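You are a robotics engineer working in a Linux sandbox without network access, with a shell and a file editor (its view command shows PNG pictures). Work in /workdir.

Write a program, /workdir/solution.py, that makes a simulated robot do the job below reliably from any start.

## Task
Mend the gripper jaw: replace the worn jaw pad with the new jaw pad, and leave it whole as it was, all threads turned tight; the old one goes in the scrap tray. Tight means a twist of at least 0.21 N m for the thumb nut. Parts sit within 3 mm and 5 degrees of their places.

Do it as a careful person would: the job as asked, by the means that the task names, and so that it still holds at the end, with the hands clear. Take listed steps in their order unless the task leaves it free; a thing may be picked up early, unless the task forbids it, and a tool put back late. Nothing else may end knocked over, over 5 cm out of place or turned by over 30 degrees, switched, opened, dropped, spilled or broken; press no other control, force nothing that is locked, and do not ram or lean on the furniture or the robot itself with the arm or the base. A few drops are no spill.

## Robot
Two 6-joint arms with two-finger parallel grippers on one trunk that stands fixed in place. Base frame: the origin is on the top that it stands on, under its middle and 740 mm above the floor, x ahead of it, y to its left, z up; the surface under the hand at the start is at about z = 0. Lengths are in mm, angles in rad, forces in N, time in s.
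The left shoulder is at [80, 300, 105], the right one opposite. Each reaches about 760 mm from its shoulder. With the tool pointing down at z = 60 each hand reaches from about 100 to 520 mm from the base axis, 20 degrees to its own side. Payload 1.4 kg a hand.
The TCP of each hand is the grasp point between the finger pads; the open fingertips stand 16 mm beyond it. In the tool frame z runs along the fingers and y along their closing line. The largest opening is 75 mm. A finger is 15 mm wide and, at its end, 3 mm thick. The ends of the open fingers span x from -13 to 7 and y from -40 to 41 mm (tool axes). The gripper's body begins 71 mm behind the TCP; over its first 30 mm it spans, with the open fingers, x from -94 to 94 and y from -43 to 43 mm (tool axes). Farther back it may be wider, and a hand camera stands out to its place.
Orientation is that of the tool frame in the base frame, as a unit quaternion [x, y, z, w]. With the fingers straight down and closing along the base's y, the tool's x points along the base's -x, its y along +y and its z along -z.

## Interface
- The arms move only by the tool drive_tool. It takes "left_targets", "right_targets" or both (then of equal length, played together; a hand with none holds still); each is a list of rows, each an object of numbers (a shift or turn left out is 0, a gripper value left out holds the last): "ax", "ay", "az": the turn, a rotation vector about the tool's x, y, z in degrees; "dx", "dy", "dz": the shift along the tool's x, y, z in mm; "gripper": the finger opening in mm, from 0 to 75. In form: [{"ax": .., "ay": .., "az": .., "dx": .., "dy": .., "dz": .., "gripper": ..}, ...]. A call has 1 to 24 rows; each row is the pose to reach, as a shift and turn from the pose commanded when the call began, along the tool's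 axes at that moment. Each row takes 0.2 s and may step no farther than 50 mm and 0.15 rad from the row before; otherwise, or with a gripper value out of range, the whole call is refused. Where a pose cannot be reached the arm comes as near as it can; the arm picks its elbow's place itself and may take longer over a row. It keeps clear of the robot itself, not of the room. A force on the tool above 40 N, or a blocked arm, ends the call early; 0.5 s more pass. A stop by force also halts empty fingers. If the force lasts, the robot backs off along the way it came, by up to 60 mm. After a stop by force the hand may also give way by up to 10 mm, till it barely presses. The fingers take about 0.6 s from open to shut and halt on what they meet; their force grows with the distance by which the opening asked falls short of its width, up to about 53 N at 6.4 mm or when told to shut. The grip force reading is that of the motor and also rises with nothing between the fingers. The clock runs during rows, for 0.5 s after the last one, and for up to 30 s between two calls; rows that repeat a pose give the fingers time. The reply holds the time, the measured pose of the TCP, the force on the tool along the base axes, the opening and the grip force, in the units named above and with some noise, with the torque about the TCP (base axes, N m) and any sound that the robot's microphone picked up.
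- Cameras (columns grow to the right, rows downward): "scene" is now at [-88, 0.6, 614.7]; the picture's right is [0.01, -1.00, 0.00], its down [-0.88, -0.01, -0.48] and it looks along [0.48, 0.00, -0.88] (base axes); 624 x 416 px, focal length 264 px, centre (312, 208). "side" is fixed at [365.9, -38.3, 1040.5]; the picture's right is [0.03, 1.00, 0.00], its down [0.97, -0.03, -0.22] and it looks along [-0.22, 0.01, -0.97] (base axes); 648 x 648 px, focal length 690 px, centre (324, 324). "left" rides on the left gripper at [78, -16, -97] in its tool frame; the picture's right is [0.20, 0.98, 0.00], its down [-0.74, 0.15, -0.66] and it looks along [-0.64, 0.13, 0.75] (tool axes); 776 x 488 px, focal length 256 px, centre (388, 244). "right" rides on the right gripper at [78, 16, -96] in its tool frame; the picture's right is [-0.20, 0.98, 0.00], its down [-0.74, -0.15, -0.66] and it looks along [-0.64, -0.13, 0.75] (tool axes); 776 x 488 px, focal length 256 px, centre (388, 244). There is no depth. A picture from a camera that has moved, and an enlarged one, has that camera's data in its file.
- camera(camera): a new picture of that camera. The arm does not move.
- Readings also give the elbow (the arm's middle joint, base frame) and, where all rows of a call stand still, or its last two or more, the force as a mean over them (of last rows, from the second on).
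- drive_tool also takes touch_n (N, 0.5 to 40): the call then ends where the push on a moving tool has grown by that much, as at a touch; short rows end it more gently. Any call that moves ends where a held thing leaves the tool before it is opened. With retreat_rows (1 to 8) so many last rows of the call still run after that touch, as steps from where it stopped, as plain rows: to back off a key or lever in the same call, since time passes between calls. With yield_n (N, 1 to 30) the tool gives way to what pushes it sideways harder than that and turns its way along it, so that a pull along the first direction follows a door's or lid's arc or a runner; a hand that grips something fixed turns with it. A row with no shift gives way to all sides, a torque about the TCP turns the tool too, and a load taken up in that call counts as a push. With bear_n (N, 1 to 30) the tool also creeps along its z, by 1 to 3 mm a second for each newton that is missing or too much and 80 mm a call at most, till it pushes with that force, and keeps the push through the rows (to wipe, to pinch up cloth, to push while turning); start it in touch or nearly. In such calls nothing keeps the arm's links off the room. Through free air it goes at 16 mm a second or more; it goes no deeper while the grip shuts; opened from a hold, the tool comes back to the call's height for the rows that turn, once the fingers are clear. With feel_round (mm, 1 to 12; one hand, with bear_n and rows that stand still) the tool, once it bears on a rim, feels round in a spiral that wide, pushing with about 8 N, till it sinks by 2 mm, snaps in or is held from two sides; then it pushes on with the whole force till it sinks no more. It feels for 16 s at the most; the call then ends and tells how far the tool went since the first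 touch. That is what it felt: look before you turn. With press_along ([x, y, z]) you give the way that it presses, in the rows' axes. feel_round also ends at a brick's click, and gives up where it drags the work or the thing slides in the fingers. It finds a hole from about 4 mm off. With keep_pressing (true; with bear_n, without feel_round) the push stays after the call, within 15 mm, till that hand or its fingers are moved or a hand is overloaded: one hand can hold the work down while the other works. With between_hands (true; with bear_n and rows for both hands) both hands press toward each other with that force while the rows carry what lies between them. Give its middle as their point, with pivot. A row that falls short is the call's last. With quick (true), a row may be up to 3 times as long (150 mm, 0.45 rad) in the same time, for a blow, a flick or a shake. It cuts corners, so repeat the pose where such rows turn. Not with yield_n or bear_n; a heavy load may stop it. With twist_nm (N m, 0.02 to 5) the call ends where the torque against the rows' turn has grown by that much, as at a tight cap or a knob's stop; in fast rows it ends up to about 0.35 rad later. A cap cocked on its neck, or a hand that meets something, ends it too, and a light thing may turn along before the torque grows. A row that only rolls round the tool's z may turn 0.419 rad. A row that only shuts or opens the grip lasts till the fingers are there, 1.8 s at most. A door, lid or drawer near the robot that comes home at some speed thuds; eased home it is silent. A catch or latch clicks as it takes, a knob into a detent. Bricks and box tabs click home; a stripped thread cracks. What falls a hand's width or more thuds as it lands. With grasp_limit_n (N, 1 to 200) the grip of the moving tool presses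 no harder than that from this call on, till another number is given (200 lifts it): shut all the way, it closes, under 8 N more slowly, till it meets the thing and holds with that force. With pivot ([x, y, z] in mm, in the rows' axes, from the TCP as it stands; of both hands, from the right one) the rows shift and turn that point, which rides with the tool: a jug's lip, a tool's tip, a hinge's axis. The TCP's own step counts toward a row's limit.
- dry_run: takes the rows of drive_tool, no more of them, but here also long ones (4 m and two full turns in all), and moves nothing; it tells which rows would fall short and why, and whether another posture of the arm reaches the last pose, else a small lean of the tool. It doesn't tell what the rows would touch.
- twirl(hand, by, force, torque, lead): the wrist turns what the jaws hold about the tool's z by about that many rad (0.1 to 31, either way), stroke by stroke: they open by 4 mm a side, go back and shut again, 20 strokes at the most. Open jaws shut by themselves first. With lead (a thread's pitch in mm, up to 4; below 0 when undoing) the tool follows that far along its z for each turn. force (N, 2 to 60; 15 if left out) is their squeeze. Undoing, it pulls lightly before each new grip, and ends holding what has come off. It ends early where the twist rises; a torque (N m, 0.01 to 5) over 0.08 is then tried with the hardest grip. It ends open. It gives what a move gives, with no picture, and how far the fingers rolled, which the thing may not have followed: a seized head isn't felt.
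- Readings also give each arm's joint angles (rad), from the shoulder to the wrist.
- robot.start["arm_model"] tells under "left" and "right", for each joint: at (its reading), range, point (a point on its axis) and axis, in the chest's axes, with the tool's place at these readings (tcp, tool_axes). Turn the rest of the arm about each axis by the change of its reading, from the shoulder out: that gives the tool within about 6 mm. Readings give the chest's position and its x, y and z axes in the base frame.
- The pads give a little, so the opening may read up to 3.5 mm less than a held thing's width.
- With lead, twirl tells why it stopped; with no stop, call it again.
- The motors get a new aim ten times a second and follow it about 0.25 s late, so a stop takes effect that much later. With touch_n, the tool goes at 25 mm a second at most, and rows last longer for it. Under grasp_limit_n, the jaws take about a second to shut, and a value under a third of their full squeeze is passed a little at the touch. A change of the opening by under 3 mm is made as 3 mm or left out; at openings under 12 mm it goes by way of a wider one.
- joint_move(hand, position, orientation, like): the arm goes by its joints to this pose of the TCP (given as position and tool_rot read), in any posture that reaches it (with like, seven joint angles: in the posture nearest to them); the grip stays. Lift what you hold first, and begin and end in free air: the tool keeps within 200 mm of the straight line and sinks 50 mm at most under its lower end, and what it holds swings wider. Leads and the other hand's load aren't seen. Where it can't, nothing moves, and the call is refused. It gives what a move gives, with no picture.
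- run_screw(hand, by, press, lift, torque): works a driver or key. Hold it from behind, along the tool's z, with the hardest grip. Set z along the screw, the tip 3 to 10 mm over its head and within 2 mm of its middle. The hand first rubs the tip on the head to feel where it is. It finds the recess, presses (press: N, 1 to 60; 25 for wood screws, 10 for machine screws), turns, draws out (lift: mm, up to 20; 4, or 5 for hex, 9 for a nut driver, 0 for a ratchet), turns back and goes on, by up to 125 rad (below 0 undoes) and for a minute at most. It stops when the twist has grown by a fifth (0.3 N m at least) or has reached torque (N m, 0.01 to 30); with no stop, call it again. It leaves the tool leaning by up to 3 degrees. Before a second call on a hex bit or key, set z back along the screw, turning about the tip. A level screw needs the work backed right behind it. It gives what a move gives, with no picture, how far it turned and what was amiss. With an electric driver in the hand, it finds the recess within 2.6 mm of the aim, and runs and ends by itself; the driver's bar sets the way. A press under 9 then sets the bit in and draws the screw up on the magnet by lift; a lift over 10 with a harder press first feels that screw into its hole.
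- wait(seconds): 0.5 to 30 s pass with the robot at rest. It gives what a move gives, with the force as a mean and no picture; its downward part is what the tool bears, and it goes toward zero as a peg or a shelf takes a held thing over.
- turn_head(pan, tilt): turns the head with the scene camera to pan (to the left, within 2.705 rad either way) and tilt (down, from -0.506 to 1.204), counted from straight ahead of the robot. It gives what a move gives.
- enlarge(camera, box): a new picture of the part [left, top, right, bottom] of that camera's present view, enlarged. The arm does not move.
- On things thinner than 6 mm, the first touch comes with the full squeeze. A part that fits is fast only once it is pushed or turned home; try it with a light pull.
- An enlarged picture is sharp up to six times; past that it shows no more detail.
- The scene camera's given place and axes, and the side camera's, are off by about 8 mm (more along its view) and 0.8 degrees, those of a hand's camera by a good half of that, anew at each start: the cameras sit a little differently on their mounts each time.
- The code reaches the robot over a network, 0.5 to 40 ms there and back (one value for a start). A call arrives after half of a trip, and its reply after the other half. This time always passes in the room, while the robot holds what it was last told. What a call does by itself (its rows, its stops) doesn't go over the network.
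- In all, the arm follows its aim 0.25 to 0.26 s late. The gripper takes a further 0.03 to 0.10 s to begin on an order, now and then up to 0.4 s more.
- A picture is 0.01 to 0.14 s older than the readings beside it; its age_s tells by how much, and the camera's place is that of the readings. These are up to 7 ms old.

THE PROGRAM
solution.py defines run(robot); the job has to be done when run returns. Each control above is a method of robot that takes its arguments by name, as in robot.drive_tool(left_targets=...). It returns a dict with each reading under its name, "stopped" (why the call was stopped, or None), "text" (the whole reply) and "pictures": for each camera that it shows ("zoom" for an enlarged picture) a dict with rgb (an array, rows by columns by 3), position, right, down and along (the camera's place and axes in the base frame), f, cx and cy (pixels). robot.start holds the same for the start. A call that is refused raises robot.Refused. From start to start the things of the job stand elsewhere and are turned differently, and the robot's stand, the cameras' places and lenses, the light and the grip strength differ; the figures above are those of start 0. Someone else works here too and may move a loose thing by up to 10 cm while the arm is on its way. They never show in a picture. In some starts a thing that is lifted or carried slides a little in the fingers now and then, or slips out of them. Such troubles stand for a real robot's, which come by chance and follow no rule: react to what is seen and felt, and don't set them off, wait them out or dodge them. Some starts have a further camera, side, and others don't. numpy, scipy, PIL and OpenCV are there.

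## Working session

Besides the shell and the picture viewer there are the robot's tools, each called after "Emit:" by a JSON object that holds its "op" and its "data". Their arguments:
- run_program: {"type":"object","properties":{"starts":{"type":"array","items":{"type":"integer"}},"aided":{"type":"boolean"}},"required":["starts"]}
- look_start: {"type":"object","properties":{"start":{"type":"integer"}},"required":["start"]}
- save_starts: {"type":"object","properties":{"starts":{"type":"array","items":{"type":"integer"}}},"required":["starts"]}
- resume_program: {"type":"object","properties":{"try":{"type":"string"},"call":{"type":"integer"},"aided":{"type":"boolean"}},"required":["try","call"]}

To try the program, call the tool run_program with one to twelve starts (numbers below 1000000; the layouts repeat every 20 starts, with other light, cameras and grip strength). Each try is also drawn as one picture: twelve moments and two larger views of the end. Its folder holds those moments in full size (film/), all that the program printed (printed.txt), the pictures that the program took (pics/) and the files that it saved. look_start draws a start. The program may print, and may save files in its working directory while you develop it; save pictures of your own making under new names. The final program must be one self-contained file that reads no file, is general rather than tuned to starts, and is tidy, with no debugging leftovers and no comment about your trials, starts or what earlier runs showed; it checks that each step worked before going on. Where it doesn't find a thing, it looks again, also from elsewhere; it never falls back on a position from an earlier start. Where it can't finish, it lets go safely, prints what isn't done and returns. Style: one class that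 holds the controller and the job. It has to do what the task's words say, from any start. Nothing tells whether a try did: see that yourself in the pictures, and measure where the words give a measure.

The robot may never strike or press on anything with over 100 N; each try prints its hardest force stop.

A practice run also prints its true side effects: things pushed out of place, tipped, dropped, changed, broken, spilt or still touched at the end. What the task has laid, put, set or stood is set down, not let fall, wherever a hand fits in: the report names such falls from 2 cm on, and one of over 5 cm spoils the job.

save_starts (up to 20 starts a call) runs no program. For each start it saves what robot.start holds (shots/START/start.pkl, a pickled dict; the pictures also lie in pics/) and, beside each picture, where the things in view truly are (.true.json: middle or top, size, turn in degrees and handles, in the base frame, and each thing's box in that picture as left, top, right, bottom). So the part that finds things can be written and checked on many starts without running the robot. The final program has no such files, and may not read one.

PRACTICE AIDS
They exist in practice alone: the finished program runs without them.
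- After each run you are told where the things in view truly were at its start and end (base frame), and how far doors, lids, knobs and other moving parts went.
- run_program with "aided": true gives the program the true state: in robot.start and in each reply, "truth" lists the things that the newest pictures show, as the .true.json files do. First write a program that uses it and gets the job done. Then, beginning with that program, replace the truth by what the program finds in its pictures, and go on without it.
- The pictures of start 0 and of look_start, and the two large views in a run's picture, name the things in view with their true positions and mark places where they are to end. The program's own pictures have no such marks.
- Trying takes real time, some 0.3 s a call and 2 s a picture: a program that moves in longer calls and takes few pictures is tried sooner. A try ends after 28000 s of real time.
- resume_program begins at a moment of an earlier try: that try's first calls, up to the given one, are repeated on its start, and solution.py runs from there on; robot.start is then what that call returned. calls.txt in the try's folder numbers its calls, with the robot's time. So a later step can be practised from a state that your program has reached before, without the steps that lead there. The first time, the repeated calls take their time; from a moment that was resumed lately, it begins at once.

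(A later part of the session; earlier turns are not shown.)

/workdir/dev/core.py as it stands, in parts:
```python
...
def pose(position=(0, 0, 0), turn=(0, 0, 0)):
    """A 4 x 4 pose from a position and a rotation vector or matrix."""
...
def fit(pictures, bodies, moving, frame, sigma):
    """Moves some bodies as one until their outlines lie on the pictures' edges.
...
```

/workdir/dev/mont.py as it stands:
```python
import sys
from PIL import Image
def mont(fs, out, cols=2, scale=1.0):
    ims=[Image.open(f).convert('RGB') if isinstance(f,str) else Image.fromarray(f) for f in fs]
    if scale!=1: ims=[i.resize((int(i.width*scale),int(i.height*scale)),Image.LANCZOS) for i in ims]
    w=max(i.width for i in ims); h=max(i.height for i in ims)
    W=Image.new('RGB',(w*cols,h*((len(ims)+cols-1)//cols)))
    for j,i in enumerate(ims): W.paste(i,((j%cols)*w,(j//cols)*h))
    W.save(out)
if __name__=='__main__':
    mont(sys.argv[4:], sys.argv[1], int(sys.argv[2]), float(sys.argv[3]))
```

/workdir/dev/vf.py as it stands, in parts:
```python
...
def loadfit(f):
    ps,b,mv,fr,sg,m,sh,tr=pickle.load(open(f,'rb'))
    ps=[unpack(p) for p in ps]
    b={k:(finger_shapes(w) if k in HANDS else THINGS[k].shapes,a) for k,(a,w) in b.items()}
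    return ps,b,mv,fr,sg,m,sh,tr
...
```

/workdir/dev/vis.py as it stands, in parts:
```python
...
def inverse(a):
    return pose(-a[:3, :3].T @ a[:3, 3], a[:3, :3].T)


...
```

```bash
cd /workdir/runs; grep -v -E 'likely|weigh|fit fixture' 043_start405/log.txt | awk '/move frame home/{f=1} /move left nut home/{f=0} f' | cut -c1-230 | head -90
```

```text
#### move frame home at call 464
465 t637 grip<pick<take l x1 {'grasp_limit_n': 200, 'g': 69} at [241.79  64.97  79.32] yaw 90 sl 1 F [0.1, 0.6, -0.8] M [-0.06, -0.02, 0.02] w 68.5 
466 dry_run every row is in reach
>>>> grasp frame left margin 10 span 52 at [-0.  0. 19.] slant 0 tool slant 0 z [-0. -0. -1.] ease 0.36
467 t638 rise<cruise<approach l x1  at [240.53  65.47  98.36] yaw 90 sl 1 F [-2.1, 4.5, -3.4] M [-0.07, -0.03, -0.06] w 68.5 
468 t640 cruise<approach<approach l x6  at [140.22  21.89 100.63] yaw 90 sl 0 F [1.1, -0.7, -0.7] M [-0.02, 0.01, -0.05] w 68.5 
      [470:1] refit fit frame share 0.93 moved [ 0.14 -0.73  0.51] [0.19 0.16 0.15] centre [140.55  20.08   6.37] tilt 0 [ 0.2 -0. ] yaw 0.1 TRUE ([150.0, 24.0, 5.0], -90.0, 0)
471 dry_run every row is in reach
472 t643 line<settle<approach l x3 {'touch_n': 20} at [140.61  17.48  43.72] yaw 90 sl 0 F [-0.4, 1.3, 1.1] M [0.03, 0.02, 0.01] w 68.5 
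      [474:1] refit fit frame share 0.58 moved [-3.47  1.42 -0.8 ] [ 0.03 -0.21 -0.03] centre [137.08  21.5    5.57] tilt 0 [-0.01 -0.03] yaw 0.1 TRUE ([148.0, 80.0, 5.0], -91.0, 0)
475 t645 line<settle<approach l x1 {'touch_n': 20} at [137.86  21.73  19.7 ] yaw 90 sl 0 F [-0.3, -0.2, 0.8] M [0.03, 0.03, 0.01] w 68.5 
      [477:1] refit fit frame share 0.72 moved [-0.17  7.22 -0.55] [-0.16 -0.54 -0.25] centre [136.91  28.72   5.02] tilt 1 [-0.54  0.13] yaw -0.1 TRUE ([148.0, 80.0, 5.0], -91.0, 0)
478 t646 line<settle<approach l x1 {'touch_n': 20} at [137.62  25.23  18.  ] yaw 90 sl 1 F [1.4, -3.3, 3.3] M [0.12, 0.15, -0.04] w 68.5 
479 t647 line<settle<approach l x1 {'touch_n': 20} at [136.72  28.96  18.58] yaw 90 sl 0 F [2.5, -4.3, 0.0] M [-0.05, -0.01, -0.1] w 68.5 
480 t648 grip<pick<take l x1 {'grasp_limit_n': 200, 'g': 0} at [136.92  29.46  18.42] yaw 90 sl 0 F [0.5, -1.5, 0.5] M [0.09, 0.07, 0.03] w 51.6 
481 t649 grip<deepen<pick l x1 {'grasp_limit_n': 200, 'g': 55.6} at [137.22  29.46  18.2 ] yaw 90 sl 0 F [0.7, -0.5, 0.4] M [-0.04, 0.03, -0.02] w 55.5 
482 t650 line<deepen<pick l x1  at [137.52  29.08  17.75] yaw 90 sl 0 F [1.2, -5.1, 7.8] M [0.14, 0.19, 0.03] w 55.5 
483 t652 grip<deepen<pick l x1 {'grasp_limit_n': 200, 'g': 0} at [136.55  29.47  17.84] yaw 90 sl 0 F [0.1, -0.4, 4.7] M [0.06, 0.18, 0.01] w 51.6 
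484 t653 rise<take<move l x3  at [137.63  28.65  75.55] yaw 90 sl 1 F [-0.2, 1.7, -5.0] M [-0.23, -0.02, -0.02] w 51.6 
485 t653 rise<take<move l x1  at [138.93  27.6   88.46] yaw 90 sl 1 F [-0.6, 1.8, -3.7] M [-0.22, -0.01, 0.02] w 51.6 
      [487:1] check_hold fit frame share 0.73 moved [0.27 1.44 0.66] [-0.12 -0.   -0.06] centre [137.86  27.2   76.49] tilt 0 [-0.21 -0.41] yaw 0.1 TRUE ([148.0, 78.0, 76.0], -91.0, 0)
      [487:2] check_hold fit frame share 0.73 moved [0.26 2.77 5.77] [-0.21  0.   -0.07] centre [137.85  28.54  76.6 ] tilt 0 [-0.2  -0.32] yaw 0.1 TRUE ([148.0, 78.0, 76.0], -91.0, 0)
488 t656 cruise<bring<bring l x6  at [239.17  65.5   92.89] yaw 90 sl 1 F [1.6, -0.5, -0.5] M [-0.18, 0.02, -0.06] w 51.6 
      [490:1] check_hold fit frame share 0.60 moved [ 0.15 -0.58 -0.2 ] [0.31 0.01 0.05] centre [240.07  67.2   81.55] tilt 1 [-0.63  0.51] yaw 0.6 TRUE ([250.0, 116.0, 81.0], -90.0, 1)
      [490:2] check_hold fit frame share 0.68 moved [ 0.03 14.32  4.6 ] [0.35 0.01 0.05] centre [239.95  82.1   81.35] tilt 1 [-0.64  0.48] yaw 0.6 TRUE ([250.0, 116.0, 81.0], -90.0, 1)
491 t658 line<settle<hover l x1 {'touch_n': 15} at [239.94  55.23  78.03] yaw 91 sl 0 F [-1.3, 2.0, -3.2] M [-0.07, -0.03, 0.0] w 51.6 
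492 t658 line<settle<hover l x1 {'touch_n': 15} at [239.31  52.68  76.95] yaw 91 sl 0 F [-0.7, 2.1, -1.1] M [-0.06, 0.01, -0.07] w 51.6 
493 t659 line<settle<hover l x1 {'touch_n': 15} at [241.07  51.84  77.69] yaw 91 sl 0 F [-2.8, 4.8, -3.4] M [-0.11, -0.05, 0.02] w 51.6 
      [495:1] check_hold fit frame share 0.59 moved [ 0.23  0.35 -0.18] [-0.33  0.01 -0.06] centre [241.55  68.25  65.65] tilt 0 [0.16 0.28] yaw 0.6 TRUE ([251.0, 102.0, 66.0], -90.0, 1)
      [495:2] check_hold fit frame share 0.68 moved [0.18 8.03 4.16] [ 0.53 -0.   -0.  ] centre [241.5   75.85  64.99] tilt 1 [ 0.15 -0.57] yaw 0.6 TRUE ([251.0, 102.0, 66.0], -90.0, 1)
496 t661 line<settle<hover l x1 {'touch_n': 15} at [240.35  42.77  77.27] yaw 91 sl 0 F [-2.7, 3.5, -3.1] M [-0.12, 0.0, -0.04] w 51.6 
497 t661 line<settle<hover l x1 {'touch_n': 15} at [242.31  41.54  78.33] yaw 91 sl 1 F [2.4, -2.7, -1.2] M [-0.08, 0.03, 0.03] w 51.6 
498 t662 line<settle<hover l x1 {'touch_n': 15} at [240.66  42.07  78.14] yaw 91 sl 0 F [2.1, -3.7, -1.1] M [-0.09, -0.01, 0.0] w 51.6 
499 t663 line<settle<hover l x1 {'touch_n': 15} at [240.62  43.75  76.98] yaw 91 sl 0 F [-1.3, 2.9, -2.0] M [-0.11, -0.03, -0.03] w 51.6 
      [501:1] check_hold fit frame share 0.70 moved [0.27 5.42 0.2 ] [-0.54 -0.   -0.02] centre [240.5   73.84  63.78] tilt 0 [0.2  0.04] yaw 0.6 TRUE ([250.0, 95.0, 64.0], -90.0, 1)
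      [501:2] check_hold fit frame share 0.70 moved [0.27 5.43 5.19] [-0.54 -0.   -0.02] centre [240.51  73.85  63.77] tilt 0 [0.2  0.04] yaw 0.6 TRUE ([250.0, 95.0, 64.0], -90.0, 1)
502 t664 line<settle<hover l x1 {'touch_n': 15} at [239.12  38.92  79.85] yaw 90 sl 1 F [-0.5, 1.3, -2.5] M [-0.14, -0.01, -0.01] w 51.6 
503 t665 line<settle<hover l x1 {'touch_n': 15} at [240.39  38.02  78.98] yaw 91 sl 1 F [0.5, -1.7, -1.6] M [-0.06, 0.01, 0.0] w 51.6 
      [505:1] check_hold fit frame share 0.71 moved [ 0.31  4.73 -0.32] [0.52 0.   0.01] centre [240.5   72.78  65.56] tilt 0 [-0.06 -0.11] yaw 0.6 TRUE ([250.0, 89.0, 66.0], -90.0, 1)
      [505:2] check_hold fit frame share 0.71 moved [0.31 4.74 4.67] [0.52 0.   0.01] centre [240.51  72.79  65.55] tilt 0 [-0.06 -0.1 ] yaw 0.6 TRUE ([250.0, 89.0, 66.0], -90.0, 1)
506 t666 line<settle<hover l x1 {'touch_n': 15} at [239.7   33.89  77.1 ] yaw 91 sl 0 F [-1.0, 3.0, -2.7] M [-0.12, -0.03, -0.03] w 51.6 
507 t667 line<settle<hover l x1 {'touch_n': 15} at [240.32  32.96  78.95] yaw 91 sl 0 F [-1.0, 1.2, -2.0] M [-0.14, -0.02, -0.03] w 51.6 
508 t669 press<insert<move l x7 {'bear_n': 5, 'press_along': [0.007575777525136143, 9.307436464617262e-05, 0.9999712990541539]} at [240.26  33.65  73.1 ] yaw 91 sl 0 F [0.9, -3.1, 5.0] M [0.18, 0.11, 0.02] w 51.6 
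509 t671 press<insert<move l x7 {'bear_n': 5, 'press_along': [0.0033738284080388637, 0.0014711471297461452, 0.9999932264810578]} at [240.16  33.75  73.2 ] yaw 91 sl 0 F [1.4, -3.3, 4.9] M [0.06, 0.1, 0.01] w 51.6 
      [511:1] check_hold fit frame share 0.65 moved [ 0.27 -0.96  0.81] [-0.47  0.01 -0.06] centre [239.93  67.92  61.01] tilt 0 [ 0.05 -0.04] yaw 0.5 TRUE ([249.0, 85.0, 61.0], -90.0, 0)
      [511:2] check_hold fit frame share 0.88 moved [ 0.17 13.08  5.73] [-0.55  0.02 -0.07] centre [239.83  81.96  60.93] tilt 0 [0.07 0.03] yaw 0.5 TRUE ([249.0, 85.0, 61.0], -90.0, 0)
512 t688 press<insert<move l x7 {'bear_n': 5, 'press_along': [0.0025423416525590602, 0.000754016168100598, 0.9999964839730889], 'feel_round': 5} at [236.37  29.31  72.74] yaw 90 sl 3 F [2.3, -2.6, 6.7] M [0.37, -0.02, -0.01] w 51.
      [514:1] check_hold fit frame share 0.87 moved [ 0.54 -0.06 -0.32] [-1.    0.03 -0.34] centre [238.56  78.61  61.08] tilt 3 [-3.49 -0.04] yaw -0.1 TRUE ([248.0, 81.0, 61.0], -91.0, 3)
515 t690 line<unload<insert l x1  at [236.67  31.04  73.15] yaw 90 sl 3 F [-1.0, 4.7, 0.9] M [0.03, -0.14, -0.05] w 51.6 
516 t690 rise<insert<move l x1 {'touch_n': 15} at [234.48  29.81  73.6 ] yaw 90 sl 2 F [0.0, 2.2, -1.6] M [0.08, -0.15, -0.02] w 51.6 
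517 t691 rise<insert<move l x1 {'touch_n': 15} at [233.48  26.66  75.99] yaw 90 sl 1 F [-0.2, 1.2, -2.0] M [-0.07, -0.07, -0.04] w 51.6 
518 t692 rise<insert<move l x1 {'touch_n': 15} at [233.11  25.71  79.05] yaw 90 sl 1 F [-0.7, 1.6, -3.0] M [-0.12, -0.09, -0.02] w 51.6 
      [520:1] check_hold fit frame share 0.74 moved [ 0.51 -0.68  0.07] [-0.09  0.03 -0.28] centre [233.56  70.72  65.8 ] tilt 2 [-1.09  1.15] yaw 0.1 TRUE ([243.0, 74.0, 65.0], -90.0, 1)
      [520:2] check_hold fit frame share 0.74 moved [0.5  3.89 4.94] [ 0.16  0.03 -0.23] centre [233.56  75.27  65.67] tilt 1 [-1.09  0.9 ] yaw 0.1 TRUE ([243.0, 74.0, 65.0], -90.0, 1)
521 t693 line<settle<hover l x1 {'touch_n': 15} at [237.8   18.54  77.55] yaw 91 sl 1 F [-1.4, 2.1, -2.8] M [-0.11, -0.09, 0.0] w 51.6 
522 t694 line<settle<hover l x1 {'touch_n': 15} at [240.48  19.88  77.66] yaw 91 sl 0 F [-0.2, -1.4, -1.3] M [-0.1, -0.04, 0.04] w 51.6 
523 t695 line<settle<hover l x1 {'touch_n': 15} at [239.22  20.98  76.85] yaw 91 sl 1 F [-0.9, 2.2, -3.2] M [-0.16, 0.01, 0.0] w 51.6 
524 t696 line<settle<hover l x1 {'touch_n': 15} at [240.12  20.08  76.28] yaw 91 sl 1 F [-3.5, 7.0, -4.0] M [-0.18, -0.04, 0.02] w 51.6 
      [526:1] check_hold fit frame share 0.73 moved [ 0.48 -2.99  0.1 ] [ 0.07  0.01 -0.2 ] centre [238.95  63.28  64.69] tilt 1 [0.76 0.13] yaw 0.5 TRUE ([248.0, 70.0, 64.0], -90.0, 1)
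      [526:2] check_hold fit frame share 0.73 moved [ 0.5  -3.84  5.01] [ 0.31  0.01 -0.16] centre [238.97  62.41  64.6 ] tilt 1 [ 0.76 -0.11] yaw 0.6 TRUE ([248.0, 70.0, 64.0], -90.0, 1)
527 t697 line<settle<hover l x1 {'touch_n': 15} at [239.8   23.09  74.94] yaw 91 sl 2 F [0.6, -2.1, -1.6] M [-0.11, 0.02, 0.04] w 51.6 
528 t698 line<settle<hover l x1 {'touch_n': 15} at [239.43  24.42  76.15] yaw 91 sl 1 F [-1.8, 4.3, -3.8] M [-0.17, -0.03, -0.03] w 51.6 
529 t698 line<settle<hover l x1 {'touch_n': 15} at [240.11  24.72  76.11] yaw 91 sl 1 F [0.9, -1.5, -1.7] M [-0.15, -0.01, 0.01] w 51.6 
530 t699 line<settle<hover l x1 {'touch_n': 15} at [240.5   24.61  76.37] yaw 91 sl 1 F [0.5, 0.0, -2.4] M [-0.13, -0.01, 0.01] w 51.6 
      [532:1] check_hold fit frame share 0.74 moved [ 0.24 -4.19  0.49] [ 0.35  0.04 -0.12] centre [239.92  64.47  64.61] tilt 1 [ 0.41 -0.42] yaw 0.6 TRUE ([249.0, 75.0, 64.0], -90.0, 0)
      [532:2] check_hold fit frame share 0.82 moved [0.54 2.56 4.59] [ 0.25  0.03 -0.21] centre [240.22  71.23  63.71] tilt 1 [ 0.41 -0.32] yaw 0.5 TRUE ([249.0, 75.0, 64.0], -90.0, 0)
533 t700 line<settle<hover l x1 {'touch_n': 15} at [241.91  22.16  78.86] yaw 91 sl 1 F [-4.5, 6.6, -4.9] M [-0.21, -0.02, 0.0] w 51.6 
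534 t701 line<settle<hover l x1 {'touch_n': 15} at [240.94  21.29  79.02] yaw 91 sl 0 F [-0.5, 2.5, -2.4] M [-0.12, 0.02, -0.02] w 51.6 
535 t702 line<settle<hover l x1 {'touch_n': 15} at [240.74  21.09  79.02] yaw 91 sl 0 F [-0.5, 0.7, -1.9] M [-0.11, 0.03, -0.02] w 51.6 
536 t702 line<settle<hover l x1 {'touch_n': 15} at [239.69  20.53  78.91] yaw 91 sl 0 F [0.1, -0.2, -1.9] M [-0.1, 0.02, 0.03] w 51.6 
      [538:1] check_hold fit frame share 0.72 moved [0.54 0.09 0.13] [-0.48  0.02 -0.29] centre [240.48  68.36  66.47] tilt 1 [-0.11  0.57] yaw 0.4 TRUE ([250.0, 72.0, 66.0], -90.0, 0)
      [538:2] check_hold fit frame share 0.72 moved [0.54 0.04 5.13] [-0.48  0.02 -0.29] centre [240.48  68.31  66.46] tilt 1 [-0.11  0.57] yaw 0.4 TRUE ([250.0, 72.0, 66.0], -90.0, 0)
539 t705 press<insert<move l x7 {'bear_n': 5, 'press_along': [-0.010117426665110127, -0.0022618562756879213, 0.9999462593979059]} at [240.62  22.42  73.05] yaw 91 sl 1 F [1.9, -1.9, 3.2] M [-0.03, 0.04, 0.01] w 51.6 
540 t707 press<insert<move l x7 {'bear_n': 5, 'press_along': [-0.0114694344956815, -0.000894210761635098, 0.9999338240401026]} at [240.61  22.23  72.96] yaw 91 sl 1 F [1.9, -4.2, 5.4] M [0.08, 0.15, 0.0] w 51.6 
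      [542:1] check_hold fit frame share 0.85 moved [0.5  0.13 0.21] [ 0.63  0.03 -0.17] centre [239.81  69.49  61.25] tilt 0 [-0.02 -0.27] yaw 0.5 TRUE ([249.0, 73.0, 61.0], -90.0, 0)
543 t718 press<insert<move l x7 {'bear_n': 5, 'press_along': [-0.01370682040568865, -0.0008709746974534424, 0.9999056777903816], 'feel_round': 5} at [239.83  18.61  50.46] yaw 91 sl 3 F [-0.5, -0.2, -0.7] M [0.0, 0.02, 0.02] w 51.
      [545:1] check_hold fit frame share 0.96 moved [ 0.53 -0.03 -1.4 ] [-1.68  0.01 -0.17] centre [240.89  65.36  38.73] tilt 1 [ 0.01 -0.87] yaw 0.6 TRUE ([250.0, 69.0, 39.0], -90.0, 1)
546 t719 grip<release<let_go l x1 {'grasp_limit_n': 200, 'g': 69} at [241.    17.55  50.07] yaw 91 sl 3 F [-0.1, 0.9, 0.3] M [0.03, 0.0, -0.03] w 68.6 
547 t720 rise<move<move l x2  at [241.66  16.74  75.51] yaw 91 sl 3 F [0.4, 0.7, -1.8] M [-0.04, -0.04, -0.02] w 68.6 
548 t721 rise<move<move l x1  at [241.51  16.46  79.9 ] yaw 91 sl 4 F [-0.3, 0.4, -1.8] M [-0.07, -0.06, -0.02] w 68.6 
      [550:1] refit fit frame share 1.00 moved [ 0.39 -1.88  0.13] [ 0.11  0.31 -0.01] centre [240.91  66.04  38.13] tilt 0 [ 0.31 -0.11] yaw 0.5 TRUE ([250.0, 69.0, 38.0], -90.0, 0)
```

```bash
cd /workdir/dev; cat > fs4.py <<'E'
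import glob,random,sys,core
from vf import *
random.seed(2); rng=np.random.default_rng(0)
def f1(ps,b,mv,fr,d,sg):
    d=fr@pose(d)@inverse(fr); b2={k:(s,d@x if k in mv else x) for k,(s,x) in b.items()}
    mm,s2,_=core.fit(ps,b2,mv,d@fr,sg); return s2, (inverse(fr)@mm@d@fr)[:3,3]
ALONG=(0.4,10,2,0.04,0.003,0.003)
for kind in ('frame','new_pad','worn_pad'):
    fs=glob.glob(f'/workdir/runs/043_*/fit_*_{kind}.pkl')+glob.glob(f'/workdir/runs/036_*/fit_*_{kind}.pkl'); random.shuffle(fs); T=[];F=[]
    for f in fs:
        ps,b,mv,fr,sg,m,sh,tr=loadfit(f)
        if tuple(sg)[:2]!=(0.4,2.5): continue
        s,p=f1(ps,b,mv,fr,(0,0,0),sg)
        alt=[f1(ps,b,mv,fr,p+(0,y,0),ALONG) for y in (35,-35,70,-70)]
        T.append((round(max([a for a,q in alt if np.linalg.norm(q-p)>12]+[0])-s,2),round(s,2),int(fr[2,3]),f[18:26]+f.split('fit_')[1][:4]))
        if len(T)<14:
          for dy in rng.uniform(12,90 if kind=='frame' else 50,2)*[1,-1]:
            s1,p1=f1(ps,b,mv,fr,(0,dy,0),(0.4,7,7,0.14,0.003,0.003))
            if np.linalg.norm(p1-p)>5:
                alt=[f1(ps,b,mv,fr,p1+(0,y,0),ALONG) for y in (35,-35,70,-70)]; s2,p2=max(alt,key=lambda x:x[0])
                F.append((round(s2-s1,2),round(s1,2),int(dy),int(np.linalg.norm(p2-p))))
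        if len(T)>90: break
    f=lambda L:' '.join('/'.join(map(str,x)) for x in L)
    print(kind,len(T),'true',f(sorted(T)[::-1][:9]),'\n   false',len(F),f(sorted(F)[:20]),flush=True)
E
time OMP_NUM_THREADS=1 OPENBLAS_NUM_THREADS=1 python fs4.py
```

```text
frame 91 true 0.21/0.65/55/start4050511 0.21/0.6/60/start4050495 0.06/0.79/33/start3160592 0.03/0.49/12/start4000323 0.01/0.81/33/start4110496 0.01/0.77/14/start3120319 0.0/0.72/14/start3250321 -0.02/0.95/33/start3190879 -0.02/0.93/33/start3650585 
   false 22 -0.08/0.93/-21/19 0.01/0.95/35/0 0.08/0.91/-84/0 0.1/0.46/-25/10 0.12/0.73/-13/0 0.12/0.85/14/14 0.14/0.75/54/19 0.19/0.6/75/160 0.2/0.7/64/0 0.2/0.76/-44/0 0.23/0.44/68/0 0.23/0.61/79/0 0.23/0.68/59/0 0.26/0.67/60/0 0.28/0.54/-54/0 0.34/0.59/-41/0 0.37/0.59/-83/0 0.4/0.51/-62/0 0.42/0.53/75/0 0.43/0.55/78/0
new_pad 91 true 0.21/0.15/81/start3110547 0.15/0.27/86/start3110591 0.15/0.26/73/start3110572 0.08/0.58/36/start3650458 0.04/0.59/37/start3650455 0.02/0.62/70/start3190426 -0.01/0.54/70/start3650442 -0.02/0.69/37/start3190810 -0.04/0.86/76/start3160477 
   false 16 0.1/0.82/38/0 0.13/0.73/47/0 0.17/0.41/31/0 0.17/0.78/26/0 0.18/0.68/-49/0 0.19/0.77/30/0 0.2/0.69/38/0 0.21/0.47/41/0 0.22/0.66/-35/0 0.22/0.7/-36/0 0.27/0.66/34/0 0.29/0.57/-39/0 0.29/0.67/-45/0 0.36/0.51/49/0 0.43/0.43/-43/0 0.43/0.52/-45/0
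worn_pad 80 true 0.01/0.46/69/start3450383 -0.02/0.41/14/start4050348 -0.05/0.81/68/start3160335 -0.05/0.52/72/start3450364 -0.05/0.38/14/start3650353 -0.06/0.75/15/start3110353 -0.08/0.74/68/start4100333 -0.09/0.44/12/start3450349 -0.1/0.81/69/start4040340 
   false 17 0.14/0.68/-47/0 0.14/0.7/35/0 0.16/0.37/24/0 0.16/0.71/29/0 0.17/0.69/30/0 0.18/0.28/35/0 0.21/0.62/-47/0 0.21/0.67/-42/0 0.22/0.62/-37/0 0.25/0.55/25/0 0.28/0.65/27/0 0.29/0.58/-28/0 0.3/0.16/-49/0 0.32/0.66/-48/0 0.34/0.57/-34/0 0.39/0.48/45/0 0.53/0.44/28/0
real	2m12.188s
user	2m10.010s
sys	0m2.028s
```

```bash
cd /workdir/dev; ls; ls src; wc -l src/*; cat mk.sh; cat src/a_geometry.py
```

```text
__pycache__
base0.py
bundle.py
cf.py
cf2.py
core.py
e1.py
e2.py
e3.py
e4.py
e5.py
e6.py
e7.py
ex.py
ex2.py
ex3.py
exp_base.py
feas.py
fing1.py
fing2.py
fs.py
fs2.py
fs3.py
fs4.py
hv.py
kin1.py
lf.py
load.py
mk.sh
model.py
mont.py
pm.py
pr.py
pr2.py
shim.py
show.py
slides.py
spots.py
src
src_old1
src_old2
src_old3
src_old4
src_old5
src_old6
st.py
state_nut0.pkl
state_nut1.pkl
state_nuts_off.pkl
state_pad_up.pkl
t1.py
t2.py
t3.py
t4.py
t5.py
t6.py
t7.py
t8.py
vf.py
vis.py
wf.py
x1.py
x10.py
x11.py
x12.py
x13.py
x14.py
x15.py
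x16.py
x18.py
x19.py
x2.py
x20.py
x21.py
x3.py
x4.py
x5.py
x6.py
x7.py
x8.py
x9.py
a_geometry.py
b_vision.py
c_things.py
d_control.py
e_seeing.py
f_handling.py
g_nuts.py
h_job.py
  167 src/a_geometry.py
  271 src/b_vision.py
  140 src/c_things.py
  275 src/d_control.py
  276 src/e_seeing.py
  267 src/f_handling.py
   98 src/g_nuts.py
  127 src/h_job.py
 1621 total
#!/bin/bash
# mk.sh [experiment file]: builds solution.py, with the shim if an experiment is given
cd /workdir/dev; cat src/[a-z]_*.py > core.py
if [ -n "$1" ]; then cat core.py shim.py "$1" > ../solution.py; else cp core.py ../solution.py; fi
python -m py_compile ../solution.py
"""Replaces the worn pad of a gripper jaw.

Every thing is a set of convex solids whose outlines are fitted to the pictures. The fixture is the
reference: each look at it corrects a Kalman filter of the errors in the arm's readings."""
from contextlib import suppress
from functools import lru_cache
from itertools import product
from types import SimpleNamespace

import cv2
import numpy as np
from numpy.linalg import inv as inverse
from scipy.spatial import ConvexHull
from scipy.spatial.transform import Rotation

# Rough colours of the materials, compared as brightness, red-green and yellow-blue on a log scale.
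PAINTS = dict(table=(175, 150, 110), blue=(42, 70, 97), steel=(150, 140, 125), black=(53, 50, 46),
              brass=(134, 97, 26), orange=(180, 80, 28), brown=(110, 72, 47), red=(150, 25, 20),
              finger=(42, 40, 38))
PAINT = {name: i for i, name in enumerate(PAINTS)}
OPPONENT = np.array([[1 / 3, 1 / 3, 1 / 3], [1.6, -1.6, 0], [0.8, 0.8, -1.6]], np.float32)
SHADES = np.log(np.array(list(PAINTS.values())) + 12.0) @ OPPONENT.T
MAP_ORIGIN, MAP_SIZE = (100, 700), (750, 1400)


def pose(position=(0, 0, 0), turn=(0, 0, 0)):
    """A 4 x 4 pose from a position and a rotation vector or matrix."""
    out = np.eye(4)
    turn = np.asarray(turn, float)
    out[:3, :3] = turn if turn.ndim == 2 else cv2.Rodrigues(turn)[0]
    out[:3, 3] = position
    return out


def carry(a, points):
    return np.asarray(points, float) @ a[:3, :3].T + a[:3, 3]


def rotvec(a):
    return Rotation.from_matrix(a[:3, :3]).as_rotvec()


def gap(a, b):
    """The shift and turn, in base axes, that lead from pose a to pose b."""
    return np.r_[b[:3, 3] - a[:3, 3], rotvec(b[:3, :3] @ a[:3, :3].T)]


def nudge(a, step):
    return pose(a[:3, 3] + step[:3], pose(turn=step[3:])[:3, :3] @ a[:3, :3])


def raised(a, by):
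    return pose((0, 0, by)) @ a


def spin(degrees):
    return pose(turn=(0, 0, np.radians(degrees)))


def heading(a):
    """The direction of a pose's x axis, seen from above, in degrees."""
    return np.degrees(np.arctan2(a[1, 0], a[0, 0]))


def tilt(a):
    return np.degrees(np.arccos(np.clip(a[2, 2], -1, 1)))


def slant(tool):
    """How far a tool's fingers point away from straight down, in degrees."""
    return 180 - tilt(tool)


def wrap(degrees):
    return (degrees + 180) % 360 - 180


def downward(position, yaw, lean=0):
    """A tool pose with the fingers down, the camera toward yaw and the hand leaning that way."""
    return pose(position) @ spin(yaw) @ pose(turn=(np.pi, 0, 0)) @ pose(turn=(0, -np.radians(lean), 0))


def squared(offset):
    """The nearest pose in the tool's frame with a thing, or a rail of it, square between the fingers."""
    up = offset[:3, 2] * [1, 0, 1] / np.linalg.norm(offset[[0, 2], 2])
    across = np.array([0, np.copysign(1, offset[1, 0]), 0])
    return pose((offset[0, 3], RAIL * round(offset[1, 3] / RAIL), offset[2, 3]),
                np.column_stack([across, np.cross(up, across), up]))


def solid(points, paint, traced=True):
    """A convex solid; one that is not traced only hides what lies behind it."""
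    points = np.asarray(points, float)
    hull = ConvexHull(points)
    edges = [(*sorted(set(hull.simplices[i]) & set(hull.simplices[j])), i, j)
             for i, near in enumerate(hull.neighbors) for j in near
             if i < j and hull.equations[i, :3] @ hull.equations[j, :3] < 1 - 1e-9]
    edges = np.array(edges)
    middle = (points.min(0) + points.max(0)) / 2
    return dict(points=points, planes=np.unique(hull.equations.round(7), axis=0), ends=edges[:, :2],
                faces=hull.equations[edges[:, 2:]], paint=PAINT[paint], traced=traced,
                middle=middle, radius=np.linalg.norm(points - middle, axis=1).max())


def block(x, y, z, paint, bevel=0.0, traced=True):
    """A box between the given limits, with its edges bevelled."""
    corners = np.array([(a, b, c) for a in x for b in y for c in z], float)
    if bevel:
        inward = np.sign(corners.mean(0) - corners) * bevel
        corners = np.vstack([corners + inward * keep for keep in 1 - np.eye(3)])
    return solid(corners, paint, traced)


def drum(x, y, radius, z, paint, traced=True):
    angles = np.arange(28) * 2 * np.pi / 28
    return solid([(x + radius * np.cos(a), y + radius * np.sin(a), h) for a in angles for h in z],
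                 paint, traced)


def wire(shapes, spacing):
    """Points along the edges of some solids."""
    points = np.vstack([np.linspace(a, b, 2 + int(np.linalg.norm(a - b) / spacing))
                        for shape in shapes for a, b in shape['points'][shape['ends']]])
    return points[np.unique((points / spacing).round(), axis=0, return_index=True)[1]]


def cells(points):
    """The places of points in a map of the work area that has a cell for each millimetre."""
    return np.clip(points[..., :2] + MAP_ORIGIN, 0, np.array(MAP_SIZE) - 1).astype(np.int32)


def cover(chart, points, value):
    cv2.fillConvexPoly(chart, cv2.convexHull(cells(points)[:, ::-1].copy()), value)


def lookup(chart, points):
    return chart[tuple(np.moveaxis(cells(points), -1, 0))]


def headroom(relief, points):
    """How far a set of points stays above a map of heights."""
    return (points[..., 2] - lookup(relief, points)).min(-1)


@lru_cache
def hand_points(opening):
    """Points on the edges of the fingers and, with a margin, of the gripper's body, the camera and the wrist."""
    fingers = [shape for shape in finger_shapes(opening) if shape['traced']]
    section = ((-100, -110), (-100, -48), (-55, -37), (8, -50), (8, -110))
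    body = [solid([(x, side * (opening / 2 + 27), z) for x, z in section for side in (1, -1)], 'finger'),
            block((0, 103), (-35, 35), (-135, -88), 'finger'), drum(-44, 0, 75, (-230, -148), 'finger')]
    return np.vstack([wire(fingers, 3), wire(body, 8)])


def finger_shapes(opening):
    tip = np.array([[5.4, 0, 16], [-4.5, 0, 16], [6.3, 2.5, 16.2]])
    knee = np.array([[-15.2, -0.1, 4.5], [6.3, 8, -14.8], [6, -0.2, 7.7]])
    root = np.array([[-62.6, 2.8, -49.7], [7.6, 24.2, -55], [-1.3, 2, -55]])
    shapes = [block((-100, 12), (-75, 75), (-110, -54), 'finger', traced=False)]
    for side in (1, -1):
        for points in (np.vstack([tip, knee]), np.vstack([knee, root])):
            shapes.append(solid((points + [0, opening / 2, 0]) * [1, side, 1], 'finger'))
    shapes += [block((-66, -25), (side * opening / 2 - 28, side * opening / 2 + 28), (-60, -47), 'finger',
                     traced=False) for side in (1, -1)]
    return shapes
```

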